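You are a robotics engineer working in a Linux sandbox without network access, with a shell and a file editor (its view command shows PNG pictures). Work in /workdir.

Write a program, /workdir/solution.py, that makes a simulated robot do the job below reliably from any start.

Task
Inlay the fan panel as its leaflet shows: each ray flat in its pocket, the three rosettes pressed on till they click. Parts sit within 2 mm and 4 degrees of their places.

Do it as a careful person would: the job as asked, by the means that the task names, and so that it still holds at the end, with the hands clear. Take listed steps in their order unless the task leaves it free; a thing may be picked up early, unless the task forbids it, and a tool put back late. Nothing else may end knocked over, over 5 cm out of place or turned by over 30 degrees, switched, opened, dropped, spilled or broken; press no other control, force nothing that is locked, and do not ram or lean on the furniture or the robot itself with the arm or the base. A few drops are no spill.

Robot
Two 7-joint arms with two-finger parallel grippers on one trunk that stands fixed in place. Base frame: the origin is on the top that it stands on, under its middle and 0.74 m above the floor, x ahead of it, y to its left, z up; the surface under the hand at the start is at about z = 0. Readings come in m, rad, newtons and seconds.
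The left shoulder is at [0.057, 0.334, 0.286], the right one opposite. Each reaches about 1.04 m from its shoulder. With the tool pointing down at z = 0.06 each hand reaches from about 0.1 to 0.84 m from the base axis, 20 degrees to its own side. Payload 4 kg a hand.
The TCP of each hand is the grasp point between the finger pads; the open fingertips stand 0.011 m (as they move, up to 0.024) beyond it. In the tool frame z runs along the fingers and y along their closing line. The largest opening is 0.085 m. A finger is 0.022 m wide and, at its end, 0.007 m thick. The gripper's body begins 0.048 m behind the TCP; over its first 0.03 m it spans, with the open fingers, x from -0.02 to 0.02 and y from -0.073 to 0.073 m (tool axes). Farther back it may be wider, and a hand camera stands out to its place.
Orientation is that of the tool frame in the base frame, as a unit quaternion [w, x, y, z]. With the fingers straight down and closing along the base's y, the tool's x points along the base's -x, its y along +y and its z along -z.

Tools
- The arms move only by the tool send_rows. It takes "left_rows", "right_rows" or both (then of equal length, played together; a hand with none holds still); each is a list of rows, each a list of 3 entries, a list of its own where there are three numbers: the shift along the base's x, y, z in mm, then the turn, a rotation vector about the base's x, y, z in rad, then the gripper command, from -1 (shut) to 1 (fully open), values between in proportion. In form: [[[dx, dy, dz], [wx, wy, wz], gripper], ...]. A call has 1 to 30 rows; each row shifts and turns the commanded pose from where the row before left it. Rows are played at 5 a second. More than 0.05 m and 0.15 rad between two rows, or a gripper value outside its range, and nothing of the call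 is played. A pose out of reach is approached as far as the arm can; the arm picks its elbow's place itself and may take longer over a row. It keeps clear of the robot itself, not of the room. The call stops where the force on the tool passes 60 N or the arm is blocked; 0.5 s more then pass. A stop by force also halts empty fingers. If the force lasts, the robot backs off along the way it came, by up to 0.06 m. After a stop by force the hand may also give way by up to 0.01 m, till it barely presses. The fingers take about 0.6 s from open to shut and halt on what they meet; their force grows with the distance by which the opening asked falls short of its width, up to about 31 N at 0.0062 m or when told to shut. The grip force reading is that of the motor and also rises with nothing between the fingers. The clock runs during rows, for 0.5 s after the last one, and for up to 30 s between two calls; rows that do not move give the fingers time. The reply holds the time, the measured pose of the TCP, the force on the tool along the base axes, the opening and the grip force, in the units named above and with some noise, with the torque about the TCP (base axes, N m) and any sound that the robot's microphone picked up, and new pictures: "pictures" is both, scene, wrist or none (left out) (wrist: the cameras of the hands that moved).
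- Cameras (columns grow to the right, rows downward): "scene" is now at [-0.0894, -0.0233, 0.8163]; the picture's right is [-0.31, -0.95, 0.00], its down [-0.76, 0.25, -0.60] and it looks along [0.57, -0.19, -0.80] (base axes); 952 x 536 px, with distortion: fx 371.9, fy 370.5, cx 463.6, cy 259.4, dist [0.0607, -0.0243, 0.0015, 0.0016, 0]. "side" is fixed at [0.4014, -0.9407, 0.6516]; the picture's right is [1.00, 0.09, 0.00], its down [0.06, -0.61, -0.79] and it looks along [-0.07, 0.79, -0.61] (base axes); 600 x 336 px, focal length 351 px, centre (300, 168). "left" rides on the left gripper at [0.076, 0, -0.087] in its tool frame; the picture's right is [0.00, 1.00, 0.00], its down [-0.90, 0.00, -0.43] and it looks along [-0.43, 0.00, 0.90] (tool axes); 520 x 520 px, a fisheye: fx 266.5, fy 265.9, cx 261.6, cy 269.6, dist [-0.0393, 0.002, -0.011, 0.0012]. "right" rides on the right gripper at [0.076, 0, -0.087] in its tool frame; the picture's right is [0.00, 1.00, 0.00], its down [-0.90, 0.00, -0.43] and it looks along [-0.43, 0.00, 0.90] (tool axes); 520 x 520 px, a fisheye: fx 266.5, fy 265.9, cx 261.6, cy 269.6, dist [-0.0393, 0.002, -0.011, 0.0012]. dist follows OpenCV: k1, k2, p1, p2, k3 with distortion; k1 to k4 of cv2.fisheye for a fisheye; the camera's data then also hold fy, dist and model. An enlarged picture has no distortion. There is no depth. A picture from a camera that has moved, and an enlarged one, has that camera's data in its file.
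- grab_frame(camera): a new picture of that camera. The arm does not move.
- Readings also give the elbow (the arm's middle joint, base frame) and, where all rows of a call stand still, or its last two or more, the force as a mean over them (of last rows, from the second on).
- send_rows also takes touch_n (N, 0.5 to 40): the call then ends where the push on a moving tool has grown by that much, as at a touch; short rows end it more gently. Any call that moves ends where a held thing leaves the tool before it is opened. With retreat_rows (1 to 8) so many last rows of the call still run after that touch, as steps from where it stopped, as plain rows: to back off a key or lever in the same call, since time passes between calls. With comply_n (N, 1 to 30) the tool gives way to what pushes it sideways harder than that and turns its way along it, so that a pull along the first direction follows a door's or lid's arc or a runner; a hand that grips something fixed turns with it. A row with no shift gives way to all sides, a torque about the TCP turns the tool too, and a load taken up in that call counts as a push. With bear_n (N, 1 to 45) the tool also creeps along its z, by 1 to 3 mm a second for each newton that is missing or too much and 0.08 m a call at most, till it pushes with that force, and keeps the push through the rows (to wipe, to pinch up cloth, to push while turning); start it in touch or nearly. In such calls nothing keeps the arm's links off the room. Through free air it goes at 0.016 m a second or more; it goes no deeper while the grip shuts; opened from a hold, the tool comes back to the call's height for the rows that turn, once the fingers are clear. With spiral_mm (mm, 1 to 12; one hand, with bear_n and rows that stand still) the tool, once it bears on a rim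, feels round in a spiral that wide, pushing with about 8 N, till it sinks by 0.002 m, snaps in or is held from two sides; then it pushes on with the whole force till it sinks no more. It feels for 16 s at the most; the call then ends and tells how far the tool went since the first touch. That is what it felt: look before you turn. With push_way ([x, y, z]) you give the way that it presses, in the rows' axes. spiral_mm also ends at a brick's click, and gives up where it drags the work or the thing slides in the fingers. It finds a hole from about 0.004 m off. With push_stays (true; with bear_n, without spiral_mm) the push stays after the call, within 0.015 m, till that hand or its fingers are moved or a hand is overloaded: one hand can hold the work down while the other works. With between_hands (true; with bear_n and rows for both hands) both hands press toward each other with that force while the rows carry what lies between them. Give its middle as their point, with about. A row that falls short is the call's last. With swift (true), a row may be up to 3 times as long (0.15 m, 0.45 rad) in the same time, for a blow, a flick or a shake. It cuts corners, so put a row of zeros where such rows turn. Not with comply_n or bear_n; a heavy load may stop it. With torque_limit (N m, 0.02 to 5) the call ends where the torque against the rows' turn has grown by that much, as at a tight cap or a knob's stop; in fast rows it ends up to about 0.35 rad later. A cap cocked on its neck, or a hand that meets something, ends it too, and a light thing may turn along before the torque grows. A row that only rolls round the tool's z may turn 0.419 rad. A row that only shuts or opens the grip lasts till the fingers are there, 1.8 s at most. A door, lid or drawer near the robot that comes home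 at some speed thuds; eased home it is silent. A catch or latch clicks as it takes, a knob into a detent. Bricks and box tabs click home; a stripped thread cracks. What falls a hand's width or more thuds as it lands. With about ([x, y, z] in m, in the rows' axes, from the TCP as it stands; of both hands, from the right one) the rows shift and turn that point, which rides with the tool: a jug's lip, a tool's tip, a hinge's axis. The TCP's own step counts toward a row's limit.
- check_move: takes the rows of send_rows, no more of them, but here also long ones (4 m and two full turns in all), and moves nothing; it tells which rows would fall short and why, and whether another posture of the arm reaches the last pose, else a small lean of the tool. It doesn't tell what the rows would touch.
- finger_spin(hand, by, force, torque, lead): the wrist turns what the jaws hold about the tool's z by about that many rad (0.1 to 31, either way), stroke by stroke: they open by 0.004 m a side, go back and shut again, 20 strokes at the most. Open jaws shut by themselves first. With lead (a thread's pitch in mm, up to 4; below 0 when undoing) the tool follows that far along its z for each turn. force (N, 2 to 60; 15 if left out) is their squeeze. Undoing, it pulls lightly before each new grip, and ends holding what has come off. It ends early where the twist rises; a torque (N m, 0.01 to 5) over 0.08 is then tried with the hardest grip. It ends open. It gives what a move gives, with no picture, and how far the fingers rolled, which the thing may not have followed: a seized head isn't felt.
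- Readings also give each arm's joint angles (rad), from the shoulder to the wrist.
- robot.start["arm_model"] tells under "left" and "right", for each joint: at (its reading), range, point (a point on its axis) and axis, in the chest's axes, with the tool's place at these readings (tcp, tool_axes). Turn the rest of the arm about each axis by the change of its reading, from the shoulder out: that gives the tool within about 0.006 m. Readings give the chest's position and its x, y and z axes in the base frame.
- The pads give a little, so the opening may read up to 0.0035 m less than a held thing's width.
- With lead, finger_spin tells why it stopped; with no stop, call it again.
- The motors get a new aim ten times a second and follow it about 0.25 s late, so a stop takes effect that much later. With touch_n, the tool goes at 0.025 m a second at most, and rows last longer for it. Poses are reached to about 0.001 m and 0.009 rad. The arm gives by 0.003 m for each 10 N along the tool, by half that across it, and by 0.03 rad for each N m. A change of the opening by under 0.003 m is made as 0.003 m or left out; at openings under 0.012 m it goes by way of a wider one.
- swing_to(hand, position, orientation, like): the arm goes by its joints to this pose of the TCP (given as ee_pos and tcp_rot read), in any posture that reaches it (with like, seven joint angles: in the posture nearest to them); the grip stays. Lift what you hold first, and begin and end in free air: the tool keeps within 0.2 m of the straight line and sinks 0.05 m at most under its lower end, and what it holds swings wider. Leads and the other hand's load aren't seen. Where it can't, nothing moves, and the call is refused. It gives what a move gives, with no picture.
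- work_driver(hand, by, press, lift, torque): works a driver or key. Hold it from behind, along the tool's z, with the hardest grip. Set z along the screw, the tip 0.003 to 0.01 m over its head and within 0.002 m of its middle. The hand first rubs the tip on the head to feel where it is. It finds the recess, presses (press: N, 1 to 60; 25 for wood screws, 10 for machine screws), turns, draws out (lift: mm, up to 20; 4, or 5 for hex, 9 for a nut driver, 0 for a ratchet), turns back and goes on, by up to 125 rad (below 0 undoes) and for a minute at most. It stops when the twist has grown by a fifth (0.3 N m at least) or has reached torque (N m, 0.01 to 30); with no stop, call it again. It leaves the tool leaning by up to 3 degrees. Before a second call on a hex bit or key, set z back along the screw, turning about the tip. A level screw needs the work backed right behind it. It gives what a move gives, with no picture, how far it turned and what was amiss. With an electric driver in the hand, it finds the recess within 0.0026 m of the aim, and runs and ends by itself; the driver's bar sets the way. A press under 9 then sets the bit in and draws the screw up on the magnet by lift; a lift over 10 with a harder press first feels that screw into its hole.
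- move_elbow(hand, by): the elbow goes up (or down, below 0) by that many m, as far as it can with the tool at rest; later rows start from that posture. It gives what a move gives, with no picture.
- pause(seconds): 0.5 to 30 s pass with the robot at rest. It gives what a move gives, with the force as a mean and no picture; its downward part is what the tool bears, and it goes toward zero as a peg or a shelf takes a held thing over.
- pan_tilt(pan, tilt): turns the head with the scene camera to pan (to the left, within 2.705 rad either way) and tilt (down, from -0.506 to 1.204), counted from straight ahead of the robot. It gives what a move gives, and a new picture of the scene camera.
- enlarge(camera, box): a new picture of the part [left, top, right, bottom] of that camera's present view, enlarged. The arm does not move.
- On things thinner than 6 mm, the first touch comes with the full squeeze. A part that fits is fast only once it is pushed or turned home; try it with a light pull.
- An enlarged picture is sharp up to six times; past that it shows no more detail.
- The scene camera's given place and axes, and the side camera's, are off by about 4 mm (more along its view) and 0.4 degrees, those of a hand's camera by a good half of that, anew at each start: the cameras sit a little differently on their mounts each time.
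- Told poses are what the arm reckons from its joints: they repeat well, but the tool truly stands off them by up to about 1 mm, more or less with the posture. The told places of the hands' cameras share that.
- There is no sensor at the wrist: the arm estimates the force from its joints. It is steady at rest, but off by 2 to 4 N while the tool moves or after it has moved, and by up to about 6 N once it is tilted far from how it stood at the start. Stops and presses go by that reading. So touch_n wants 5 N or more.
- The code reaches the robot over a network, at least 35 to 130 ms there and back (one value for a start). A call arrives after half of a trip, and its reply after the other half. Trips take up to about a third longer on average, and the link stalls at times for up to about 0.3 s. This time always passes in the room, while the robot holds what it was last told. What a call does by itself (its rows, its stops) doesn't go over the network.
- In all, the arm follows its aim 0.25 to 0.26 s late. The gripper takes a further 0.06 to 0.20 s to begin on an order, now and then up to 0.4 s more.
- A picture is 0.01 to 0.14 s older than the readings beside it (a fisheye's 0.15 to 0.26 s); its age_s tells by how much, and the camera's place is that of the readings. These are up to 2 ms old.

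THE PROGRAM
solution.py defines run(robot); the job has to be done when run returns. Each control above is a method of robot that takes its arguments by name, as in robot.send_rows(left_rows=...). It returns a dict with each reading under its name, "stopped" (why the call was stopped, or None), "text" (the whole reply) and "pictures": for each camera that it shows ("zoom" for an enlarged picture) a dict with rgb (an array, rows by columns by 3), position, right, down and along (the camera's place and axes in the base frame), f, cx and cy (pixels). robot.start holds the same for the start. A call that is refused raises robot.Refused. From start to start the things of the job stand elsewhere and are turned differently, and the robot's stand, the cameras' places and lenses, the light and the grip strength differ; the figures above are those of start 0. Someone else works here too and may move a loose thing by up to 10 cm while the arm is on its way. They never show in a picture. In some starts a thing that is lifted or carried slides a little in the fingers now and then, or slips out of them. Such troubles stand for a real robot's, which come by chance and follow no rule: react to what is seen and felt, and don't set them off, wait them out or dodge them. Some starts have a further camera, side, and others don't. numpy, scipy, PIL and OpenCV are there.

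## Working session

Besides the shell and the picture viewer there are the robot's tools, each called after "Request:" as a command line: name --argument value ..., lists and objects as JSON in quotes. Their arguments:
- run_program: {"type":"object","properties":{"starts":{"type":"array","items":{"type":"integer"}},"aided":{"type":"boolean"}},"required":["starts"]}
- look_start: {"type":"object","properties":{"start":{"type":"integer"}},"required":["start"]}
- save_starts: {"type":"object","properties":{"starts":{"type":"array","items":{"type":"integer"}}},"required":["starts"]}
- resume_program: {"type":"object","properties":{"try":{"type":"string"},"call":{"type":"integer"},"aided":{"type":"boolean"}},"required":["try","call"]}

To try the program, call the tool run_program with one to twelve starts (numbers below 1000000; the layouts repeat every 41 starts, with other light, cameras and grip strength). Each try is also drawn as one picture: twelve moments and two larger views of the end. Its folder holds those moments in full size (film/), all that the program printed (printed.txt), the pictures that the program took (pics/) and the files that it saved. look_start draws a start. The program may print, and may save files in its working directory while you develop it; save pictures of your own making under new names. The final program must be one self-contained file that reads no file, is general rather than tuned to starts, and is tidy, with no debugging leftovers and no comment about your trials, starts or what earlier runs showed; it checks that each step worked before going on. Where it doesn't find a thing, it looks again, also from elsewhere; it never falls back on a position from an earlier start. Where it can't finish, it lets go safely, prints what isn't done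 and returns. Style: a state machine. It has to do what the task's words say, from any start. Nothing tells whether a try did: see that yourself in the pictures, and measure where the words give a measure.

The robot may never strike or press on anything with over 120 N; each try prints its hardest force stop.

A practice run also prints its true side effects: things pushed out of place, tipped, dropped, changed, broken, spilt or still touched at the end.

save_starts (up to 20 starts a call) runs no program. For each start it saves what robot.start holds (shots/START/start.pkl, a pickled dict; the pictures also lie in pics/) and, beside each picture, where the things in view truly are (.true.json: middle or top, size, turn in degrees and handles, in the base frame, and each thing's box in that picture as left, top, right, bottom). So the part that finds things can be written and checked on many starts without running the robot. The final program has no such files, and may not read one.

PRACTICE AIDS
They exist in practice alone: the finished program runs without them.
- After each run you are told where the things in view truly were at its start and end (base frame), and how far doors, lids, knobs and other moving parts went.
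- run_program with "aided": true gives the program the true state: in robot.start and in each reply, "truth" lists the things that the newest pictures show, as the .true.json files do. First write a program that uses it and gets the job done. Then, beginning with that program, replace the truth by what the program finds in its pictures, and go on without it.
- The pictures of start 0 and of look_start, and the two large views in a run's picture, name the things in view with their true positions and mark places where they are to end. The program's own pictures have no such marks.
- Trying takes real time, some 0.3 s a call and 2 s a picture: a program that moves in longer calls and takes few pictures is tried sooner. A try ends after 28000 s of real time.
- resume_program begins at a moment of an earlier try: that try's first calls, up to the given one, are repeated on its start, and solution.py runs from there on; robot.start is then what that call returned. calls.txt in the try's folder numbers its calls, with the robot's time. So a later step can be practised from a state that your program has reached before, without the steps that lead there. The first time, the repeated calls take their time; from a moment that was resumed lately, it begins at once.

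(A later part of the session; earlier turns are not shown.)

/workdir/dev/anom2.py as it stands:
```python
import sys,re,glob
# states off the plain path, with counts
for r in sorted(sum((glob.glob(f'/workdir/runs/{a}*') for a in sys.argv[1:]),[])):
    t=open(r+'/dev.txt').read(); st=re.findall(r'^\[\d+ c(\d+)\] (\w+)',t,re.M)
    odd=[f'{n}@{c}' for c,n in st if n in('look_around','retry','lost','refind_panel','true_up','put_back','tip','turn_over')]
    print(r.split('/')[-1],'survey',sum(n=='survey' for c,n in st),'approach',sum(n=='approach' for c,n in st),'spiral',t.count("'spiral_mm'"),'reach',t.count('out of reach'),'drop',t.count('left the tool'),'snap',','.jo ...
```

Request:
run_program --starts '[24,25,26,27,28,29,30,31]' --aided true

```text
start 24: the program ran to its end; ended at 523 s after 371 calls; force stops 0; side effects: none; picture: runs/041_start24/film.png
truly, at the start (base frame, m): fan panel middle [0.264, -0.063, 0.021], turned -176.0 degrees; walnut ray middle [0.355, 0.19, 0.021], turned -90.0 degrees; lime ray middle [0.213, -0.362, 0.021], turned 36.0 degrees; cherry ray middle [0.235, 0.19, 0.021], turned -90.0 degrees; lime ray middle [0.415, 0.19, 0.021], turned 90.0 degrees; walnut ray middle [0.385, -0.383, 0.021], turned 90.0 degrees; lime ray middle [0.53, -0.444, 0.018], turned -158.0 degrees; cherry ray middle [0.315, -0.383, 0.021], turned -90.0 degrees; lime ray middle [0.295, 0.19, 0.021], turned 90.0 degrees; walnut ray middle [0.526, 0.215, 0.019], turned 169.0 degrees; large rosette middle [0.225, -0.56, 0.02], turned 15.0 degrees; small rosette middle [0.255, 0.31, 0.02], turned -90.0 degrees; small rosette middle [0.429, 0.315, 0.02], turned 105.0 degrees; fan panel leaflet middle [0.62, -0.1, 0.133],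 turned -90.0 degrees; duster middle [0.557, 0.442, 0.018], its own corners [[0.616, 0.499, 0.003], [0.659, 0.422, 0.007], [0.42, 0.39, 0.001], [0.587, 0.515, 0.009]], 31% lying open; ray board middle [0.355, 0.235, 0.005], turned -90.0 degrees
truly, at the end (base frame, m): fan panel middle [0.264, -0.063, 0.021], turned -177.0 degrees; walnut ray middle [0.266, -0.101, 0.032], turned -87.0 degrees; lime ray middle [0.349, -0.047, 0.032], turned -27.0 degrees; cherry ray middle [0.329, -0.074, 0.032], turned -47.0 degrees; lime ray middle [0.232, -0.098, 0.032], turned -106.0 degrees; walnut ray middle [0.164, -0.025, 0.032], turned -167.0 degrees; lime ray middle [0.3, -0.093, 0.032], turned -66.0 degrees; cherry ray middle [0.201, -0.082, 0.032], turned -127.0 degrees; lime ray middle [0.178, -0.057, 0.032], turned -146.0 degrees; walnut ray middle [0.36, -0.014, 0.032], turned -7.0 degrees; large rosette middle [0.26, -0.002, 0.043], turned 3.0 degrees; small rosette middle [0.101, 0.016, 0.039], turned -87.0 degrees; small rosette middle [0.417, 0.034, 0.039], turned 94.0 degrees; orange t-shirt middle [0.291, 0.477, 0.043], its own corners (two of the hem, then the upper outer ends) [[0.3, 0.383, 0.004], [0.274, 0.487, 0.002], [0.419, 0.397, 0.011], [0.225, 0.412, 0.001]], the middle of its top edge [0.324, 0.587, 0.004], 12% lying open; rosette board middle [0.355, -0.435, 0.005], turned -90.0 degrees; duster middle [0.557, 0.442, 0.018], its own corners [[0.616, 0.499, 0.003], [0.659, 0.422, 0.007], [0.42, 0.39, 0.001], [0.587, 0.515, 0.009]], 31% lying open
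The fan panel is inlaid.

start 25: the program ran to its end; ended at 567 s after 383 calls; force stops 0; side effects: none; picture: runs/041_start25/film.png
truly, at the start (base frame, m): fan panel middle [0.328, -0.041, 0.021], turned -88.0 degrees; walnut ray middle [0.355, 0.24, 0.021], turned -90.0 degrees; lime ray middle [0.245, -0.333, 0.021], turned 90.0 degrees; cherry ray middle [0.235, 0.24, 0.021], turned -90.0 degrees; lime ray middle [0.415, 0.24, 0.021], turned 90.0 degrees; walnut ray middle [0.393, -0.318, 0.021], turned 111.0 degrees; lime ray middle [0.497, -0.413, 0.021], turned 70.0 degrees; cherry ray middle [0.315, -0.333, 0.021], turned -90.0 degrees; lime ray middle [0.295, 0.24, 0.021], turned 90.0 degrees; walnut ray middle [0.475, 0.24, 0.021], turned -90.0 degrees; large rosette middle [0.344, -0.487, 0.02], turned -158.0 degrees; small rosette middle [0.433, 0.344, 0.02], turned -31.0 degrees; small rosette middle [0.247, 0.353, 0.02], turned 80.0 degrees; fan panel leaflet middle [0.63, -0.089, 0.133], turned -90.0 degrees; ray board middle [0.355, 0.285, 0.005], turned -90.0 degrees; rosette board middle [0.355, -0.385, 0.005], turned -90.0 degrees
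truly, at the end (base frame, m): fan panel middle [0.328, -0.041, 0.021], turned -88.0 degrees; walnut ray middle [0.366, -0.04, 0.032], turned 2.0 degrees; lime ray middle [0.362, -0.074, 0.032], turned -18.0 degrees; cherry ray middle [0.34, 0.023, 0.032], turned 42.0 degrees; lime ray middle [0.359, -0.006, 0.032], turned 22.0 degrees; walnut ray middle [0.288, -0.141, 0.032], turned -78.0 degrees; lime ray middle [0.32, -0.128, 0.032], turned -58.0 degrees; cherry ray middle [0.345, -0.104, 0.032], turned -37.0 degrees; lime ray middle [0.313, 0.044, 0.032], turned 62.0 degrees; walnut ray middle [0.28, 0.055, 0.032], turned 82.0 degrees; large rosette middle [0.266, -0.044, 0.043], turned -148.0 degrees; small rosette middle [0.233, 0.113, 0.039], turned -43.0 degrees; small rosette middle [0.246, -0.203, 0.039], turned 93.0 degrees; orange t-shirt middle [0.291, 0.527, 0.043], its own corners (two of the hem, then the upper outer ends) [[0.3, 0.433, 0.004], [0.274, 0.537, 0.002], [0.419, 0.447, 0.011], [0.225, 0.462, 0.001]], the middle of its top edge [0.324, 0.637, 0.004], 12% lying open; duster middle [0.557, 0.492, 0.018], its own corners [[0.616, 0.549, 0.003], [0.659, 0.472, 0.007], [0.42, 0.44, 0.001], [0.588, 0.565, 0.009]], 31% lying open; rosette board middle [0.355, -0.385, 0.005], turned -90.0 degrees
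The fan panel is inlaid.

start 26: the program ran to its end; ended at 497 s after 341 calls; force stops 0; side effects: none; picture: runs/041_start26/film.png
truly, at the start (base frame, m): fan panel middle [0.29, -0.007, 0.021], turned -159.0 degrees; walnut ray middle [0.355, 0.29, 0.021], turned -90.0 degrees; lime ray middle [0.245, -0.283, 0.021], turned 90.0 degrees; cherry ray middle [0.235, 0.29, 0.021], turned -90.0 degrees; lime ray middle [0.415, 0.29, 0.021], turned 90.0 degrees; walnut ray middle [0.441, -0.303, 0.021], turned 81.0 degrees; lime ray middle [0.523, -0.34, 0.016], turned 99.0 degrees; cherry ray middle [0.315, -0.283, 0.021], turned -90.0 degrees; lime ray middle [0.295, 0.29, 0.021], turned 90.0 degrees; walnut ray middle [0.516, 0.317, 0.021], turned -171.0 degrees; large rosette middle [0.195, -0.455, 0.019], turned 142.0 degrees; small rosette middle [0.421, 0.418, 0.02], turned -37.0 degrees; small rosette middle [0.251, 0.406, 0.02], turned 131.0 degrees; duster middle [0.557, 0.542, 0.018], its own corners [[0.616, 0.599, 0.003], [0.659, 0.522, 0.007], [0.42, 0.49, 0.001], [0.588, 0.615, 0.009]], 31% lying open; ray board middle [0.355, 0.335, 0.005], turned -90.0 degrees; orange t-shirt middle [0.291, 0.577, 0.043], its own corners (two of the hem, then the upper outer ends) [[0.3, 0.483, 0.004], [0.274, 0.587, 0.002], [0.419, 0.497, 0.011], [0.225, 0.512, 0.001]], the middle of its top edge [0.324, 0.687, 0.004], 12% lying open
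truly, at the end (base frame, m): fan panel middle [0.289, -0.007, 0.021], turned -159.0 degrees; walnut ray middle [0.182, 0.0, 0.032], turned -149.0 degrees; lime ray middle [0.204, -0.027, 0.032], turned -129.0 degrees; cherry ray middle [0.354, 0.001, 0.032], turned -29.0 degrees; lime ray middle [0.366, 0.034, 0.032], turned -9.0 degrees; walnut ray middle [0.303, -0.043, 0.032], turned -69.0 degrees; lime ray middle [0.269, -0.05, 0.032], turned -89.0 degrees; cherry ray middle [0.235, -0.044, 0.032], turned -109.0 degrees; lime ray middle [0.333, -0.025, 0.032], turned -49.0 degrees; walnut ray middle [0.366, 0.069, 0.032], turned 11.0 degrees; large rosette middle [0.268, 0.05, 0.043], turned 141.0 degrees; small rosette middle [0.406, 0.131, 0.039], turned -24.0 degrees; small rosette middle [0.11, 0.02, 0.039], turned 156.0 degrees; orange t-shirt middle [0.291, 0.577, 0.043], its own corners (two of the hem, then the upper outer ends) [[0.3, 0.483, 0.004], [0.274, 0.587, 0.002], [0.419, 0.497, 0.011], [0.225, 0.512, 0.001]], the middle of its top edge [0.324, 0.687, 0.004], 12% lying open; duster middle [0.557, 0.542, 0.018], its own corners [[0.616, 0.599, 0.003], [0.659, 0.522, 0.007], [0.42, 0.49, 0.001], [0.588, 0.615, 0.009]], 31% lying open; ray board middle [0.355, 0.335, 0.005], turned -90.0 degrees
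The fan panel is inlaid.

start 27: the program ran to its end; ended at 513 s after 373 calls; force stops 0; side effects: none; picture: runs/041_start27/film.png
truly, at the start (base frame, m): fan panel middle [0.323, 0.051, 0.021], turned -90.0 degrees; walnut ray middle [0.355, 0.34, 0.021], turned -90.0 degrees; lime ray middle [0.241, -0.241, 0.021], turned 87.0 degrees; cherry ray middle [0.235, 0.34, 0.021], turned -90.0 degrees; lime ray middle [0.415, 0.34, 0.021], turned 90.0 degrees; walnut ray middle [0.381, -0.248, 0.021], turned 87.0 degrees; lime ray middle [0.512, -0.27, 0.021], turned -153.0 degrees; cherry ray middle [0.311, -0.244, 0.021], turned -93.0 degrees; lime ray middle [0.295, 0.34, 0.021], turned 90.0 degrees; walnut ray middle [0.475, 0.34, 0.021], turned -90.0 degrees; large rosette middle [0.27, -0.362, 0.02], turned -93.0 degrees; small rosette middle [0.303, 0.452, 0.02], turned -35.0 degrees; small rosette middle [0.415, 0.449, 0.02], turned 128.0 degrees; fan panel leaflet middle [0.631, 0.043, 0.133], turned -90.0 degrees; ray board middle [0.355, 0.385, 0.005], turned -90.0 degrees; rosette board middle [0.349, -0.298, 0.005], turned -93.0 degrees
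truly, at the end (base frame, m): fan panel middle [0.323, 0.051, 0.021], turned -90.0 degrees; walnut ray middle [0.361, 0.05, 0.032], turned 0.0 degrees; lime ray middle [0.355, 0.016, 0.032], turned -20.0 degrees; cherry ray middle [0.337, -0.013, 0.032], turned -40.0 degrees; lime ray middle [0.312, 0.137, 0.032], turned 60.0 degrees; walnut ray middle [0.278, -0.047, 0.032], turned -80.0 degrees; lime ray middle [0.311, -0.035, 0.032], turned -60.0 degrees; cherry ray middle [0.338, 0.115, 0.032], turned 40.0 degrees; lime ray middle [0.355, 0.084, 0.032], turned 20.0 degrees; walnut ray middle [0.279, 0.149, 0.032], turned 79.0 degrees; large rosette middle [0.261, 0.051, 0.043], turned 180.0 degrees; small rosette middle [0.235, 0.209, 0.039], turned -45.0 degrees; small rosette middle [0.234, -0.107, 0.039], turned 135.0 degrees; orange t-shirt middle [0.291, 0.627, 0.043], its own corners (two of the hem, then the upper outer ends) [[0.3, 0.533, 0.004], [0.274, 0.637, 0.002], [0.419, 0.547, 0.011], [0.225, 0.562, 0.001]], the middle of its top edge [0.324, 0.737, 0.004], 12% lying open; duster middle [0.557, 0.592, 0.018], its own corners [[0.616, 0.649, 0.003], [0.659, 0.572, 0.007], [0.42, 0.54, 0.001], [0.588, 0.665, 0.009]], 31% lying open; ray board middle [0.355, 0.385, 0.005], turned -90.0 degrees
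The fan panel is inlaid.

start 28: the program ran to its end; ended at 513 s after 354 calls; force stops 0; side effects: none; picture: runs/041_start28/film.png
truly, at the start (base frame, m): fan panel middle [0.317, -0.049, 0.021], turned -94.0 degrees; walnut ray middle [0.355, 0.24, 0.021], turned -90.0 degrees; lime ray middle [0.245, -0.333, 0.021], turned 90.0 degrees; cherry ray middle [0.235, 0.24, 0.021], turned -90.0 degrees; lime ray middle [0.415, 0.24, 0.021], turned 90.0 degrees; walnut ray middle [0.412, -0.363, 0.021], turned 66.0 degrees; lime ray middle [0.538, -0.382, 0.017], turned -60.0 degrees; cherry ray middle [0.315, -0.333, 0.021], turned -90.0 degrees; lime ray middle [0.295, 0.24, 0.021], turned 90.0 degrees; walnut ray middle [0.521, 0.241, 0.017], turned 99.0 degrees; large rosette middle [0.259, -0.494, 0.02], turned 40.0 degrees; small rosette middle [0.328, 0.36, 0.02], turned 159.0 degrees; small rosette middle [0.426, 0.365, 0.02], turned 108.0 degrees; ray board middle [0.355, 0.285, 0.005], turned -90.0 degrees; fan panel leaflet middle [0.631, -0.089, 0.133], turned -90.0 degrees; orange t-shirt middle [0.291, 0.527, 0.043], its own corners (two of the hem, then the upper outer ends) [[0.3, 0.433, 0.004], [0.274, 0.537, 0.002], [0.419, 0.447, 0.011], [0.225, 0.462, 0.001]], the middle of its top edge [0.324, 0.637, 0.004], 12% lying open
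truly, at the end (base frame, m): fan panel middle [0.317, -0.049, 0.021], turned -94.0 degrees; walnut ray middle [0.355, -0.052, 0.032], turned -4.0 degrees; lime ray middle [0.347, -0.085, 0.032], turned -25.0 degrees; cherry ray middle [0.336, 0.014, 0.032], turned 36.0 degrees; lime ray middle [0.351, -0.017, 0.032], turned 16.0 degrees; walnut ray middle [0.266, -0.144, 0.032], turned -84.0 degrees; lime ray middle [0.298, -0.134, 0.032], turned -64.0 degrees; cherry ray middle [0.327, -0.114, 0.032], turned -44.0 degrees; lime ray middle [0.312, 0.038, 0.032], turned 56.0 degrees; walnut ray middle [0.28, 0.052, 0.032], turned 76.0 degrees; large rosette middle [0.255, -0.044, 0.043], turned 25.0 degrees; small rosette middle [0.24, 0.115, 0.039], turned 176.0 degrees; small rosette middle [0.217, -0.2, 0.039], turned 131.0 degrees; orange t-shirt middle [0.291, 0.527, 0.043], its own corners (two of the hem, then the upper outer ends) [[0.3, 0.433, 0.004], [0.274, 0.537, 0.002], [0.419, 0.447, 0.011], [0.225, 0.462, 0.001]], the middle of its top edge [0.324, 0.637, 0.004], 12% lying open; duster middle [0.557, 0.492, 0.018], its own corners [[0.616, 0.549, 0.003], [0.659, 0.472, 0.007], [0.42, 0.44, 0.001], [0.587, 0.565, 0.009]], 31% lying open; rosette board middle [0.355, -0.385, 0.005], turned -90.0 degrees
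The fan panel is inlaid.

start 29: the program ran to its end; ended at 499 s after 354 calls; force stops 0; side effects: none; picture: runs/041_start29/film.png
truly, at the start (base frame, m): fan panel middle [0.272, -0.024, 0.021], turned 15.0 degrees; walnut ray middle [0.355, 0.24, 0.021], turned -90.0 degrees; lime ray middle [0.245, -0.333, 0.021], turned 90.0 degrees; cherry ray middle [0.235, 0.24, 0.021], turned -90.0 degrees; lime ray middle [0.415, 0.24, 0.021], turned 90.0 degrees; walnut ray middle [0.385, -0.333, 0.021], turned 90.0 degrees; lime ray middle [0.518, -0.372, 0.021], turned -150.0 degrees; cherry ray middle [0.315, -0.333, 0.021], turned -90.0 degrees; lime ray middle [0.295, 0.24, 0.021], turned 90.0 degrees; walnut ray middle [0.513, 0.237, 0.02], turned 53.0 degrees; large rosette middle [0.242, -0.485, 0.02], turned 70.0 degrees; small rosette middle [0.255, 0.36, 0.02], turned -90.0 degrees; small rosette middle [0.408, 0.347, 0.02], turned 18.0 degrees; ray board middle [0.355, 0.285, 0.005], turned -90.0 degrees; fan panel leaflet middle [0.63, -0.069, 0.133], turned -91.0 degrees
truly, at the end (base frame, m): fan panel middle [0.272, -0.024, 0.021], turned 15.0 degrees; walnut ray middle [0.188, -0.091, 0.032], turned -175.0 degrees; lime ray middle [0.359, -0.014, 0.032], turned 45.0 degrees; cherry ray middle [0.33, 0.006, 0.032], turned 64.0 degrees; lime ray middle [0.297, 0.016, 0.032], turned 85.0 degrees; walnut ray middle [0.262, 0.013, 0.032], turned 105.0 degrees; lime ray middle [0.191, -0.057, 0.032], turned 165.0 degrees; cherry ray middle [0.206, -0.026, 0.032], turned 145.0 degrees; lime ray middle [0.231, -0.001, 0.032], turned 125.0 degrees; walnut ray middle [0.378, -0.042, 0.032], turned 24.0 degrees;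 large rosette middle [0.287, -0.084, 0.043], turned 75.0 degrees; small rosette middle [0.447, -0.07, 0.039], turned -121.0 degrees; small rosette middle [0.141, -0.149, 0.039], turned 14.0 degrees; orange t-shirt middle [0.291, 0.527, 0.043], its own corners (two of the hem, then the upper outer ends) [[0.3, 0.433, 0.004], [0.274, 0.537, 0.002], [0.419, 0.447, 0.011], [0.225, 0.462, 0.001]], the middle of its top edge [0.324, 0.637, 0.004], 12% lying open; duster middle [0.557, 0.492, 0.018], its own corners [[0.616, 0.549, 0.003], [0.659, 0.472, 0.007], [0.42, 0.44, 0.001], [0.587, 0.565, 0.009]], 31% lying open; rosette board middle [0.355, -0.385, 0.005], turned -90.0 degrees
The fan panel is inlaid.

start 30: the program ran to its end; ended at 466 s after 330 calls; force stops 0; side effects: none; picture: runs/041_start30/film.png
truly, at the start (base frame, m): fan panel middle [0.294, -0.115, 0.021], turned -178.0 degrees; walnut ray middle [0.355, 0.19, 0.021], turned -90.0 degrees; lime ray middle [0.245, -0.383, 0.021], turned 90.0 degrees; cherry ray middle [0.235, 0.19, 0.021], turned -90.0 degrees; lime ray middle [0.415, 0.19, 0.021], turned 90.0 degrees; walnut ray middle [0.385, -0.383, 0.021], turned 90.0 degrees; lime ray middle [0.514, -0.41, 0.02], turned -58.0 degrees; cherry ray middle [0.315, -0.383, 0.021], turned -90.0 degrees; lime ray middle [0.295, 0.19, 0.021], turned 90.0 degrees; walnut ray middle [0.475, 0.19, 0.021], turned -90.0 degrees; large rosette middle [0.325, -0.522, 0.02], turned -18.0 degrees; small rosette middle [0.332, 0.294, 0.02], turned -119.0 degrees; small rosette middle [0.412, 0.317, 0.02], turned 170.0 degrees; fan panel leaflet middle [0.626, -0.108, 0.133], turned -88.0 degrees; ray board middle [0.355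, 0.235, 0.005], turned -90.0 degrees; duster middle [0.557, 0.442, 0.018], its own corners [[0.616, 0.499, 0.003], [0.659, 0.422, 0.007], [0.42, 0.39, 0.001], [0.587, 0.515, 0.009]], 31% lying open
truly, at the end (base frame, m): fan panel middle [0.294, -0.115, 0.021], turned -178.0 degrees; walnut ray middle [0.295, -0.153, 0.032], turned -88.0 degrees; lime ray middle [0.207, -0.108, 0.032], turned -148.0 degrees; cherry ray middle [0.359, -0.128, 0.032], turned -48.0 degrees; lime ray middle [0.261, -0.149, 0.032], turned -107.0 degrees; walnut ray middle [0.194, -0.076, 0.032], turned -168.0 degrees; lime ray middle [0.33, -0.147, 0.032], turned -68.0 degrees; cherry ray middle [0.23, -0.133, 0.032], turned -128.0 degrees; lime ray middle [0.379, -0.1, 0.032], turned -28.0 degrees; walnut ray middle [0.39, -0.067, 0.032], turned -7.0 degrees; large rosette middle [0.291, -0.054, 0.043], turned -27.0 degrees; small rosette middle [0.448, -0.02, 0.039], turned -133.0 degrees; small rosette middle [0.132, -0.034, 0.039], turned 136.0 degrees; orange t-shirt middle [0.291, 0.477, 0.043], its own corners (two of the hem, then the upper outer ends) [[0.3, 0.383, 0.004], [0.274, 0.487, 0.002], [0.419, 0.397, 0.011], [0.225, 0.412, 0.001]], the middle of its top edge [0.324, 0.587, 0.004], 12% lying open; rosette board middle [0.355, -0.435, 0.005], turned -90.0 degrees; duster middle [0.557, 0.442, 0.018], its own corners [[0.616, 0.499, 0.003], [0.659, 0.422, 0.007], [0.42, 0.39, 0.001], [0.587, 0.515, 0.009]], 31% lying open
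The fan panel is inlaid.

start 31: the program ran to its end; ended at 522 s after 371 calls; force stops 0; side effects: none; picture: runs/041_start31/film.png
truly, at the start (base frame, m): fan panel middle [0.348, -0.092, 0.021], turned -93.0 degrees; walnut ray middle [0.355, 0.19, 0.021], turned -90.0 degrees; lime ray middle [0.245, -0.383, 0.021], turned 90.0 degrees; cherry ray middle [0.235, 0.19, 0.021], turned -90.0 degrees; lime ray middle [0.415, 0.19, 0.021], turned 90.0 degrees; walnut ray middle [0.385, -0.383, 0.021], turned 90.0 degrees; lime ray middle [0.505, -0.456, 0.021], turned 104.0 degrees; cherry ray middle [0.315, -0.383, 0.021], turned -90.0 degrees; lime ray middle [0.295, 0.19, 0.021], turned 90.0 degrees; walnut ray middle [0.519, 0.192, 0.021], turned 171.0 degrees; large rosette middle [0.291, -0.527, 0.02], turned -123.0 degrees; small rosette middle [0.255, 0.31, 0.02], turned -90.0 degrees; small rosette middle [0.433, 0.32, 0.02], turned 4.0 degrees; fan panel leaflet middle [0.625, -0.08, 0.133], turned -91.0 degrees; ray board middle [0.355, 0.235, 0.005], turned -90.0 degrees; rosette board middle [0.355, -0.435, 0.005], turned -90.0 degrees
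truly, at the end (base frame, m): fan panel middle [0.348, -0.092, 0.021], turned -94.0 degrees; walnut ray middle [0.298, -0.187, 0.032], turned -83.0 degrees; lime ray middle [0.383, -0.06, 0.032], turned 17.0 degrees; cherry ray middle [0.368, -0.029, 0.032], turned 37.0 degrees; lime ray middle [0.342, -0.005, 0.032], turned 57.0 degrees; walnut ray middle [0.386, -0.094, 0.032], turned -4.0 degrees; lime ray middle [0.332, -0.178, 0.032], turned -64.0 degrees; cherry ray middle [0.359, -0.157, 0.032], turned -43.0 degrees; lime ray middle [0.379, -0.128, 0.032], turned -24.0 degrees; walnut ray middle [0.31, 0.009, 0.032], turned 76.0 degrees; large rosette middle [0.287, -0.088, 0.043], turned -123.0 degrees; small rosette middle [0.25, -0.244, 0.039], turned -49.0 degrees; small rosette middle [0.27, 0.071, 0.039], turned -4.0 degrees; orange t-shirt middle [0.291, 0.477, 0.043], its own corners (two of the hem, then the upper outer ends) [[0.3, 0.383, 0.004], [0.274, 0.487, 0.002], [0.419, 0.397, 0.011], [0.225, 0.412, 0.001]], the middle of its top edge [0.324, 0.587, 0.004], 12% lying open; rosette board middle [0.355, -0.435, 0.005], turned -90.0 degrees; duster middle [0.557, 0.442, 0.018], its own corners [[0.616, 0.499, 0.003], [0.659, 0.422, 0.007], [0.42, 0.39, 0.001], [0.588, 0.515, 0.009]], 31% lying open
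The fan panel is inlaid.
```

```bash
cd /workdir; python3 dev/anom2.py 041; tail -3 runs/041_start31/calls.txt | cut -c1-300; grep -rl "truly" runs/041_start31 | head
```

```text
041_start24 survey 1 approach 14 spiral 0 reach 0 drop 0 snap 26,22,18 look_around@229
041_start25 survey 1 approach 15 spiral 2 reach 0 drop 2 snap 26,22,14 lost@124 look_around@124 look_around@205 lost@324 look_around@324
041_start26 survey 1 approach 12 spiral 1 reach 0 drop 0 snap 26,22,18
041_start27 survey 1 approach 14 spiral 0 reach 0 drop 0 snap 26,22,14 tip@110 look_around@113
041_start28 survey 1 approach 13 spiral 1 reach 0 drop 0 snap 26,22,22 look_around@62
041_start29 survey 1 approach 13 spiral 0 reach 0 drop 0 snap 26,22,22 look_around@164
041_start30 survey 1 approach 12 spiral 1 reach 0 drop 0 snap 26,22,22
041_start31 survey 1 approach 12 spiral 0 reach 0 drop 0 snap 26,22,22 true_up@311 true_up@354
369 510.4 s enlarge
370 517.8 s send_rows
371 521.5 s swing_to
```

```bash
cd /workdir && grep -B32 -A8 "\] tip" runs/041_start27/dev.txt | cut -c1-220; echo =====;  grep -B22 -A22 "\] true_up" runs/041_start31/dev.txt | cut -c1-200
```

```text
    send r {'touch_n': 6} -> stopped in row 5 (right hand): the force on the tool changed by as much as was asked; the commanded pose now l [277.7 -46.8  66.9] F [0.5 0.6 1.5] {}
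      move False [-0.7  0.5  4.9] [0.1 0.  0.1] ('to', array([278., -47.,  62.]), [0.288, 0.724, -0.904, 2.11, 0.878, 0.738, -0.04])
      move True [ 0.5 -0.8 -0.3] [-0.4 -0.  -0.4] 
[141 c84] tick_off 
[141 c84] choose 
[149 c87] approach left walnut ray in pocket 5 cost 6 from [354. 340.   9.] lean 0
        truth-est [ 0.7  1.1 -0.1] yaw -90.0 tilt 0
    #25 ray sup 0.91 moved [1.1, 0.4, 0.9, 0.0, -0.0, -0.1] at [354.3 338.9   9.6] yaw -90.1 tilt 0.0 w 38.0
        truth-est [0.8 0.9 0.3] yaw -90.0 tilt 0
    #26 ray sup 0.93 moved [-0.2, -0.1, -0.3, -0.1, 0.0, 0.0] at [354.2 339.1   9.2] yaw -90.1 tilt 0.1 w 38.0
      tone walnut [-0.53  0.04 -0.25]
[157 c93] grasp 
    send l {'touch_n': 8} -> stopped in row 5 (left hand): the force on the tool changed by as much as was asked; the commanded pose now li [355.1 321.7  53.7] F [-0.1 -0.1  0.1] {}
      move False [0.9 0.6 8. ] [ 0.1 -0.3 -0.1] ('to', array([354., 321.,  46.]), [0.093, 0.471, 0.086, 2.34, -0.113, 0.328, -1.475])
    send l {'touch_n': 8} -> None [354.2 321.6  45. ] F [-0.5 -0.1 -0.6] {}
    #27 ray sup 0.48 moved [-2.4, -2.5, 7.0, 0.0, -0.2, -7.4] at [351.6 342.   15.6] yaw -97.5 tilt 0.2 w 20.8
    #28 ray sup 0.50 moved [-8.5, -1.4, -8.0, -0.5, 21.4, -6.8] at [352.7 348.2   0.5] yaw -97.4 tilt 21.4 w 20.8
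[167 c100] approach left walnut ray in pocket 5 cost 6 from [354. 339.   9.] lean 0
        truth-est [ 1.   7.6 -5.8] yaw -98.0 tilt 0
    #29 ray sup 0.60 moved [-21.3, 4.8, 6.1, -0.0, 0.0, -7.6] at [359.  360.4  15.3] yaw -97.6 tilt 0.0 w 38.5
        truth-est [ 0.7  8.  -6.5] yaw -98.0 tilt 0
    #30 ray sup 0.59 moved [-21.2, 4.8, 6.8, -1.5, 1.3, -7.8] at [359.  360.3  16. ] yaw -97.9 tilt 2.0 w 38.5
    #31 ray sup 0.40 moved [4.7, 0.8, 4.1, 0.7, -10.5, 3.5] at [356.2 334.4  29.6] yaw -99.9 tilt 136.0 w 38.5
    #32 ray sup 0.39 moved [-0.5, 11.4, 6.9, -16.3, 1.2, 14.3] at [345.5 339.6  19.1] yaw -102.4 tilt 152.3 w 38.5
        truth-est [1.  1.3 0.2] yaw -98.0 tilt 0
    #33 ray sup 0.99 moved [-6.3, -0.9, -6.0, -0.1, 0.0, 0.0] at [359.  366.7   9.3] yaw -97.6 tilt 0.1 w 38.5
      tone walnut [-0.49  0.04 -0.28]
        truth-est [0.8 1.5 0.1] yaw -98.0 tilt 0
    #34 ray sup 0.88 moved [0.2, 0.2, 0.1, 0.0, -0.0, 0.0] at [359.2 366.5   9.4] yaw -97.6 tilt 0.0 w 38.5
        truth-est [ 0.7  1.3 -0. ] yaw -98.0 tilt 0
    #35 ray sup 0.90 moved [-0.2, 0.1, 0.1, -0.1, 0.1, 0.0] at [359.3 366.7   9.5] yaw -97.6 tilt 0.1 w 38.5
      tone walnut [-0.6   0.07 -0.25]
[176 c110] tip 
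    send l {'touch_n': 10} -> stopped in row 3 (left hand): the force on the tool changed by as much as was asked; the commanded pose now li [369.7 347.2  55.8] F [-0.8 -0.6  1.1] {}
      move False [-20.    2.7  20.9] [-0.1  0.1  0. ] ('to', array([390., 344.,  35.]), [0.014, 0.485, 0.096, 2.285, -0.117, 0.379, -1.258])
[182 c113] look_around 
    #36 parts [('lr', 413, 339, 0.99), ('lr', 292, 339, 0.87), ('cr', 232, 339, 0.89), ('wr', 363, 367, 0.98), ('ws', 413, 448, 0.95), ('ws', 300, 451, 0.96)]
[183 c115] choose 
[183 c116] approach left walnut ray in pocket 5 cost 5 from [363. 367.   9.] lean 0
        truth-est [0.7 0.7 0.1] yaw -98.0 tilt 0
    #37 ray sup 0.86 moved [0.3, 1.7, 0.5, 0.0, -0.0, 0.1] at [364.3 366.3   9.4] yaw -97.6 tilt 0.0 w 38.5
=====
        truth-est [ 1.4 -0.6 -0.1] yaw 4.0 tilt 1
    #86 small rosette sup 0.86 moved [-1.5, -0.7, 0.7, 0.4, 1.5, -0.2] at [430.3 320.6   9.6] yaw 4.6 tilt 1.5 w 19.1
[418 c293] carry 
        truth-est [ 1.1 -1.2 -0.2] yaw -13.0 tilt 1
    #87 small rosette sup 0.91 moved [-0.1, 0.4, -0.3, -0.1, -0.3, -9.0] at [269.9  71.1  61.7] yaw -12.3 tilt 0.6 w 18.8
[422 c295] align 
    #88 panel sup 1.00 [286.9, -87.9, 0.0, 0.0, -0.0, -93.2]
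        truth-est [ 1.2 -0.6 -0.3] yaw -4.0 tilt 0
    #89 small rosette sup 0.85 moved [0.4, -0.3, 0.2, -0.0, -0.1, -0.1] at [269.8  71.6  41.8] yaw -3.3 tilt 0.2 w 18.8
    #90 panel sup 1.00 [287.0, -87.9, 0.0, 0.0, -0.0, -93.2]
[423 c299] press_on 
      move True [ 0.3 -0.1 -0. ] [ 0.3  0.1 -0.1] 
    send l {'touch_n': 10} -> None [269.2  72.2  60.8] F [-1.8  1.   5.3] {}
      move True [-0.2  0.2  1.7] [ 0.2  0.3 -0.1] 
    send l {'bear_n': 14, 'push_way': [0, 0, -1]} -> None [269.2  72.2  60.6] F [-1.8  1.2 14.2] {}
    send l {'bear_n': 18, 'push_way': [0, 0, -1]} -> None [269.2  72.   60. ] F [-2.3  1.3 16.7] {}
    send l {'bear_n': 22, 'push_way': [0, 0, -1]} -> None [269.3  72.5  58. ] F [-3.4  1.3 19.3] {'heard': 'snap'}
      move True [ 0.1 -0.2 -0.3] [-0.2 -0.2 -0. ] 
[439 c309] check 
    #91 panel sup 0.99 [287.1, -88.4, 0.0, 0.0, -0.0, -93.2]
        truth-est [ 0.5 -0.8  1.1] yaw -8.0 tilt 0
    #92 small rosette sup 0.85 moved [-0.2, 0.4, -0.6, 0.0, -0.1, -4.7] at [268.5  71.8  26.4] yaw -7.9 tilt 0.1 w 26.4
[439 c311] true_up 
        truth-est [ 0.9 -0.6 -0.2] yaw -8.0 tilt 0
    #93 small rosette sup 0.69 moved [0.0, 0.7, 0.5, 0.2, 1.0, 0.4] at [268.9  71.6  27.7] yaw -7.5 tilt 1.0 w 18.8
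        truth-est [ 1.1 -0.9  0.3] yaw -8.0 tilt 0
    #94 small rosette sup 0.80 moved [-0.1, 1.0, 0.2, 0.2, -0.3, -4.4] at [269.   71.9  27.2] yaw -7.6 tilt 0.3 w 18.5
        truth-est [ 1.1 -0.7  0.3] yaw -7.0 tilt 0
    #95 small rosette sup 0.80 moved [-0.0, 0.8, 0.2, 0.2, -0.3, -3.4] at [269.   71.7  27.2] yaw -6.6 tilt 0.4 w 18.5
        truth-est [ 1.  -0.7  0.5] yaw -5.0 tilt 0
    #96 small rosette sup 0.77 moved [-0.0, 0.9, 0.0, 0.3, -0.2, -1.3] at [269.   71.8  27. ] yaw -4.5 tilt 0.4 w 18.5
        truth-est [ 1.  -0.6  0.5] yaw -4.0 tilt 0
    #97 small rosette sup 0.73 moved [-0.0, 0.8, 0.0, 0.3, -0.2, -0.5] at [269.   71.7  27. ] yaw -3.7 tilt 0.4 w 18.5
[458 c324] check 
    #98 panel sup 0.97 [287.3, -88.4, -0.0, -0.0, -0.0, -93.3]
        truth-est [ 1.2 -0.6  0.9] yaw -4.0 tilt 0
    #99 small rosette sup 0.86 moved [-0.3, 0.7, -0.4, -0.0, 0.0, -0.4] at [268.8  71.6  26.6] yaw -3.7 tilt 0.0 w 26.4
[458 c326] tick_off 
[458 c326] choose 
[458 c327] approach left right small rosette cost 21 from [254. 311.   5.] lean 10
        truth-est [1.8 0.8 0. ] yaw -90.0 tilt 0
    #100 small rosette sup 0.89 moved [-1.5, -0.4, 3.9, 0.1, 0.1, 0.3] at [253.2 309.2   8.5] yaw 45.2 tilt 0.1 w 37.3
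      tone walnut [-0.69  0.01 -0.29]
[462 c330] grasp 
    send l {'touch_n': 8} -> None [257.6 309.2  42.6] F [-1.5 -0.4  1.4] {}
        truth-est [1.8 0.9 0.6] yaw -90.0 tilt 1
    #101 small rosette sup 0.87 moved [-1.2, -0.8, 0.7, -1.2, 0.7, -0.1] at [253.3 307.9   8.9] yaw 45.1 tilt 1.2 w 18.8
[467 c334] carry 
        truth-est [ 1.1  1.7 -0.2] yaw -58.0 tilt 1
    #102 small rosette sup 0.94 moved [0.3, 0.7, 0.7, 0.8, 0.3, -9.4] at [ 250.8 -244.8   61.7] yaw 77.4 tilt 0.8 w 18.8
[472 c336] align 
    #103 panel sup 0.97 [286.8, -88.6, 0.0, 0.0, -0.0, -93.4]
        truth-est [-0.1  1.2  0. ] yaw -49.0 tilt 1
    #104 small rosette sup 0.80 moved [0.1, -0.2, 0.1, 0.0, 0.1, -0.0] at [ 251.1 -245.3   40.5] yaw 86.6 tilt 0.4 w 18.8
    #105 panel sup 0.96 [286.6, -88.5, 0.0, 0.0, -0.0, -93.4]
[474 c340] press_on 
      move True [ 0.6 -0.5  0.6] [-0.3  0.1 -0.1] 
    send l {'touch_n': 10} -> None [ 253.1 -241.8   61.5] F [-0.1 -1.7  4.8] {}
      move True [-0.2 -0.6  1.7] [ 0.1 -0.1 -0. ] 
    send l {'bear_n': 14, 'push_way': [0, 0, -1]} -> None [ 253.1 -241.9   61.2] F [-2.   0.3 13.8] {}
    send l {'bear_n': 18, 'push_way': [0, 0, -1]} -> None [ 253.1 -242.2   61. ] F [-2.3  1.8 17.2] {}
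    send l {'bear_n': 22, 'push_way': [0, 0, -1]} -> None [ 252.9 -242.1   59.1] F [-4.2  4.5 20.8] {'heard': 'snap'}
      move True [1.  0.6 1. ] [-0.  0.  0.] 
[493 c352] check 
    #106 panel sup 0.99 [286.8, -88.3, 0.0, 0.0, -0.0, -93.3]
        truth-est [0.5 1.1 0.5] yaw -52.0 tilt 0
    #107 small rosette sup 0.87 moved [-0.4, 0.0, 0.0, 0.0, 0.2, -3.3] at [ 250.5 -245.2   27. ] yaw 83.4 tilt 0.2 w 26.4
[493 c354] true_up 
        truth-est [0.1 1.5 0.5] yaw -52.0 tilt 0
    #108 small rosette sup 0.79 moved [-1.5, 0.9, -0.8, -1.0, 0.3, 0.2] at [ 250.1 -245.6   27. ] yaw 83.6 tilt 1.0 w 18.8
        truth-est [0.2 1.5 0.9] yaw -52.0 tilt 0
    #109 small rosette sup 0.81 moved [-1.1, 0.7, -0.4, -0.6, -0.2, -3.0] at [ 249.9 -245.5   26.6] yaw 83.6 tilt 0.7 w 18.5
        truth-est [-0.1  1.6  0.5] yaw -51.0 tilt 0
    #110 small rosette sup 0.81 moved [-1.1, 0.4, 0.0, -0.5, -0.3, -2.3] at [ 250.2 -245.5   27. ] yaw 84.4 tilt 0.6 w 18.5
        truth-est [0.1 1.5 0.6] yaw -50.0 tilt 0
    #111 small rosette sup 0.79 moved [-1.0, 0.6, -0.1, -0.6, -0.6, -0.9] at [ 250.1 -245.4   26.9] yaw 85.8 tilt 0.8 w 18.5
        truth-est [0.1 1.6 0.7] yaw -49.0 tilt 0
    #112 small rosette sup 0.82 moved [-1.1, 0.6, -0.2, -0.5, -0.4, -0.4] at [ 250.  -245.5   26.8] yaw 86.3 tilt 0.6 w 18.5
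[510 c367] check 
    #113 panel sup 0.99 [286.5, -87.8, 0.0, 0.0, -0.0, -93.4]
        truth-est [-0.1  0.7  0.5] yaw -49.0 tilt 0
    #114 small rosette sup 0.83 moved [-0.4, 0.6, 0.0, 0.0, 0.2, -0.4] at [ 250.1 -244.8   27. ] yaw 86.3 tilt 0.2 w 26.4
[510 c369] tick_off 
[510 c369] choose 
The fan panel is inlaid.
PANEL [286.5, -87.8, 0.0, 0.0, -0.0, -93.4]
```

```bash
cd /workdir && for r in 040_start19 041_start25 041_start26 041_start28 041_start30; do echo == $r; awk '/\] approach/{a=$0} /spiral_mm/{print a}' runs/$r/dev.txt; grep -B11 -A3 "'spiral_mm'" runs/$r/dev.txt | grep -v "^\[" | cut -c1-250; done
```

```text
== 040_start19
[122 c78] approach left walnut ray in pocket 9 cost 5 from [355. 191.   8.] lean 0
    #34 ray sup 0.80 moved [1.6, 0.6, 0.7, 0.1, 0.0, -0.2] at [288.8   3.5  62.7] yaw 78.9 tilt 0.2 w 19.2
    #35 panel sup 0.89 [268.6, -93.6, -0.1, -0.0, -0.0, -91.1]
        truth-est [ 0.8 -1.1 -0.5] yaw 79.0 tilt 0
    #36 ray sup 0.88 moved [-0.3, -0.1, -0.1, 0.0, -0.0, 0.0] at [288.2   4.1  31. ] yaw 79.0 tilt 0.2 w 19.2
    #37 panel sup 0.88 [268.4, -93.6, -0.0, 0.0, -0.0, -91.1]
      move True [ 0.5 -0.1  0.2] [0.1 0.2 0.1] 
    send l {'touch_n': 10} -> stopped in row 4 (left hand): the force on the tool changed by as much as was asked; the commanded pose now li [292.8  19.8  63.5] F [-0.9 -2.1  1.4] {}
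      move False [ 0.8 -0.4  7.4] [0.1 0.2 0.1] ('to', array([292.,  20.,  56.]), [0.4, 0.721, -0.773, 2.011, 0.768, 0.731, 0.11])
    send l {'bear_n': 10, 'push_way': [0, 0, -1]} -> None [292.7  19.4  63.2] F [-2.1 -0.8  8.1] {}
    send l {'bear_n': 10, 'push_way': [0, 0, -1], 'spiral_mm': 3} -> stopped in row 5 (left hand): it sank and bears again, or is held from two sides; the commanded pose is now th [291.3  19.6  56.4] F [-1.1 -0.4  1.5] {}
      ["left joints allow a turn about the tool's z of: [3.316, -5.061]", 'the left tool went since the first touch: [-0.0012, 0.0002, -0.0066]', 'stopped in row 5 (left hand): it sank and bears again, or is held from two sides; the commanded pose is
      move True [ 0.1 -0.4 -0.2] [-0. -0. -0.] 
== 041_start25
[63 c30] approach right walnut ray in pocket 1 cost 15 from [ 393. -319.   11.] lean 0
[522 c356] approach right right small rosette cost 23 from [246. 353.   4.] lean 10
    #14 ray sup 0.99 moved [-1.2, 0.8, 0.1, 0.0, -0.1, -0.2] at [ 289.  -140.    61.7] yaw -77.6 tilt 0.3 w 19.5
    #15 panel sup 0.98 [266.2, -43.7, -0.0, -0.0, -0.0, -87.0]
        truth-est [-1.3  0.4  0.5] yaw -77.0 tilt 0
    #16 ray sup 0.85 moved [0.2, 0.6, 0.1, 0.0, -0.1, 0.1] at [ 289.4 -140.4   31. ] yaw -76.7 tilt 0.2 w 19.5
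    #17 panel sup 0.94 [267.4, -44.0, 0.0, -0.0, -0.0, -87.5]
      move True [0.2 0.2 0.1] [ 0.2 -0.2  0.2] 
    send r {'touch_n': 10} -> stopped in row 4 (right hand): the force on the tool changed by as much as was asked; the commanded pose now l [ 292.5 -159.4   61.7] F [-0.9 -1.4  1.4] {}
      move False [0.3 0.2 6.2] [ 0.1 -0.4  0.2] ('to', array([ 292., -160.,   56.]), [0.068, 0.574, -0.75, 2.334, 0.843, 0.515, 0.297])
    send r {'bear_n': 10, 'push_way': [0, 0, -1]} -> None [ 293.1 -159.2   61.9] F [-2.8 -1.3 10. ] {}
    send r {'bear_n': 10, 'push_way': [0, 0, -1], 'spiral_mm': 3} -> stopped in row 5 (right hand): it sank and bears again, or is held from two sides; the commanded pose is now t [ 291.8 -159.9   55.3] F [ 0.4 -0.9  1.8] {}
      ["right joints allow a turn about the tool's z of: [5.585, -3.316]", 'the right tool went since the first touch: [-0.0012, -0.0007, -0.0067]', 'stopped in row 5 (right hand): it sank and bears again, or is held from two sides; the commanded pos
      move True [-0.4  0.4 -0. ] [ 0. -0.  0.] 
--
    #108 small rosette sup 0.99 moved [-0.0, -0.0, -0.2, -0.0, 0.2, 0.1] at [ 246.2 -203.9   62.2] yaw 47.6 tilt 0.3 w 18.5
    #109 panel sup 0.76 [267.0, -42.7, -0.0, -0.0, 0.0, -87.4]
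        truth-est [-2.   0.3 -0.2] yaw 92.0 tilt 1
    #110 small rosette sup 0.95 moved [0.2, -0.4, 0.2, 0.0, 0.0, 0.0] at [ 247.  -202.3   41.7] yaw 47.5 tilt 0.2 w 18.5
    #111 panel sup 0.91 [267.1, -43.3, -0.0, -0.0, 0.0, -87.5]
      move True [-0.5  0.8 -0.1] [ 0.2 -0.2 -0.1] 
    send r {'touch_n': 10} -> stopped in row 3 (right hand): the force on the tool changed by as much as was asked; the commanded pose now l [ 249.9 -204.8   71.2] F [ 1.9 -0.2  2.6] {}
      move False [ 0.   0.8 10.5] [ 0.2 -0.2 -0.1] ('to', array([ 250., -206.,   61.]), [-0.422, 0.674, -1.096, 2.449, 0.855, 0.557, 1.044])
    send r {'bear_n': 10, 'push_way': [0, 0, -1]} -> None [ 249.8 -204.8   71.2] F [ 0.7 -0.6 12. ] {}
    send r {'bear_n': 10, 'push_way': [0, 0, -1], 'spiral_mm': 3} -> stopped in row 5 (right hand): it sank and bears again, or is held from two sides; the commanded pose is now t [ 248.8 -206.7   63. ] F [1.8 0.7 4.7] {}
      ["right joints allow a turn about the tool's z of: [6.283, -2.618]", 'the right tool went since the first touch: [-0.001, -0.0018, -0.0081]', 'stopped in row 5 (right hand): it sank and bears again, or is held from two sides; the commanded pose
    send r {'bear_n': 14, 'push_way': [0, 0, -1]} -> None [ 249.2 -207.2   61.2] F [ 1.7 -2.1 13.4] {'heard': 'snap'}
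      move True [-0.4  0.5  1. ] [-0.  -0.1 -0. ] 
== 041_start26
[451 c314] approach left right small rosette cost 22 from [249. 407.   6.] lean 10
    #107 small rosette sup 0.85 moved [0.2, 0.2, -0.3, -0.1, 0.0, -0.1] at [109.4  18.9  61.5] yaw 65.5 tilt 0.1 w 18.7
    #108 panel sup 1.00 [267.6, 51.4, -0.0, 0.0, 0.0, -159.2]
        truth-est [1.6 0.9 0.6] yaw 155.0 tilt 0
    #109 small rosette sup 0.82 moved [-0.2, 0.2, -0.2, -0.3, -0.4, -0.1] at [110.5  20.2  40.9] yaw 65.5 tilt 0.6 w 18.7
    #110 panel sup 1.00 [267.6, 51.1, -0.0, 0.0, 0.0, -159.2]
      move True [ 0.4 -0.1  0.3] [ 0.  -0.   0.2] 
    send l {'touch_n': 10} -> stopped in row 4 (left hand): the force on the tool changed by as much as was asked; the commanded pose now li [115.4  21.8  71.1] F [-0.8  0.1  1. ] {}
      move False [ 0.7 -0.6  9.5] [-0.1 -0.1  0.2] ('to', array([115.,  22.,  62.]), [0.922, 0.49, -0.379, 2.271, -0.012, 0.405, -1.613])
    send l {'bear_n': 10, 'push_way': [0, 0, -1]} -> None [115.7  21.9  71. ] F [-0.7  1.6  9.3] {}
    send l {'bear_n': 10, 'push_way': [0, 0, -1], 'spiral_mm': 3} -> stopped in row 5 (left hand): it sank and bears again, or is held from two sides; the commanded pose is now th [112.6  21.1  63. ] F [ 1.8 -0.1  0.5] {}
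      ["left joints allow a turn about the tool's z of: [6.109, -2.618]", 'the left tool went since the first touch: [-0.0031, -0.0008, -0.0081]', 'stopped in row 5 (left hand): it sank and bears again, or is held from two sides; the commanded pose i
    send l {'bear_n': 14, 'push_way': [0, 0, -1]} -> None [112.9  20.8  62.6] F [ 0.9  2.5 14. ] {}
    send l {'bear_n': 18, 'push_way': [0, 0, -1]} -> None [112.9  20.9  61.6] F [ 0.6  2.9 17. ] {'heard': 'snap'}
== 041_start28
[224 c144] approach left cherry ray in pocket 7 cost 21 from [235. 242.   8.] lean 15
    #54 ray sup 0.95 moved [1.4, 1.2, -0.2, 0.0, -0.0, -0.1] at [338.7  13.2  62. ] yaw 35.8 tilt 0.2 w 19.6
    #55 panel sup 0.92 [256.6, -43.0, -0.1, 0.0, 0.0, -94.2]
        truth-est [-1.1 -2.3  0.7] yaw 36.0 tilt 0
    #56 ray sup 0.94 moved [-0.3, -0.4, -0.3, 0.0, -0.1, -0.0] at [337.2  14.2  30.8] yaw 35.8 tilt 0.3 w 19.6
    #57 panel sup 0.85 [256.4, -43.1, -0.0, 0.0, -0.0, -94.2]
      move True [-0.  -0.7 -0.3] [-0.2 -0.3 -0. ] 
    send l {'touch_n': 10} -> stopped in row 5 (left hand): the force on the tool changed by as much as was asked; the commanded pose now li [357.4  27.4  64.9] F [-1.   1.7  0.4] {}
      move False [ 0.1 -0.6  6.7] [-0.4 -0.5 -0.2] ('to', array([357.,  28.,  58.]), [-0.058, 1.058, -1.189, 1.833, 0.871, 0.969, 1.086])
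    send l {'bear_n': 10, 'push_way': [0, 0, -1]} -> None [357.5  27.2  64.7] F [-1.8  3.7  7.9] {}
    send l {'bear_n': 10, 'push_way': [0, 0, -1], 'spiral_mm': 3} -> stopped in row 5 (left hand): it sank and bears again, or is held from two sides; the commanded pose is now th [356.6  29.4  58. ] F [0.1 0.  1.4] {}
      ["left joints allow a turn about the tool's z of: [2.269, -5.934]", 'the left tool went since the first touch: [-0.0009, 0.0022, -0.0068]', 'stopped in row 5 (left hand): it sank and bears again, or is held from two sides; the commanded pose is
      move True [-0.4  0.  -0.2] [0.  0.  0.1] 
== 041_start30
[420 c302] approach left right small rosette cost 19 from [413. 318.   5.] lean 10
    #95 small rosette sup 1.00 moved [0.7, 0.0, 0.1, 0.3, 0.1, 0.1] at [132.8 -34.6  62.6] yaw 2.8 tilt 0.3 w 18.7
    #96 panel sup 0.83 [293.0, -53.7, -0.0, 0.0, 0.0, -178.4]
        truth-est [-0.9 -0.1  0.1] yaw 137.0 tilt 1
    #97 small rosette sup 0.87 moved [-0.2, 0.2, -0.1, -0.1, -0.2, 0.0] at [133.9 -30.9  40.4] yaw 1.8 tilt 0.3 w 18.7
    #98 panel sup 0.82 [292.3, -53.8, -0.0, 0.0, 0.0, -177.3]
      move True [ 0.1 -0.1 -0. ] [-0.  -0.1  0.1] 
    send l {'touch_n': 10} -> stopped in row 4 (left hand): the force on the tool changed by as much as was asked; the commanded pose now li [137.1 -27.8  70.5] F [-0.8 -0.9 -0.7] {}
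      move False [ 0.4 -0.  10.1] [-0.  -0.1  0.1] ('to', array([137., -28.,  60.]), [0.689, 0.628, -0.733, 2.166, 0.586, 0.459, 0.504])
    send l {'bear_n': 10, 'push_way': [0, 0, -1]} -> None [137.1 -27.9  70.4] F [-1.2  1.4  8. ] {}
    send l {'bear_n': 10, 'push_way': [0, 0, -1], 'spiral_mm': 3} -> stopped in row 5 (left hand): it sank and bears again, or is held from two sides; the commanded pose is now th [135.8 -30.7  61.8] F [-2.3  2.4  2.1] {}
      ["left joints allow a turn about the tool's z of: [3.142, -5.236]", 'the left tool went since the first touch: [-0.0011, -0.0028, -0.0086]', 'stopped in row 5 (left hand): it sank and bears again, or is held from two sides; the commanded pose i
    send l {'bear_n': 14, 'push_way': [0, 0, -1]} -> None [135.9 -30.8  61.6] F [-2.3  4.7 13. ] {}
    send l {'bear_n': 18, 'push_way': [0, 0, -1]} -> None [135.9 -30.8  61.6] F [-2.6  5.9 18.1] {}
```

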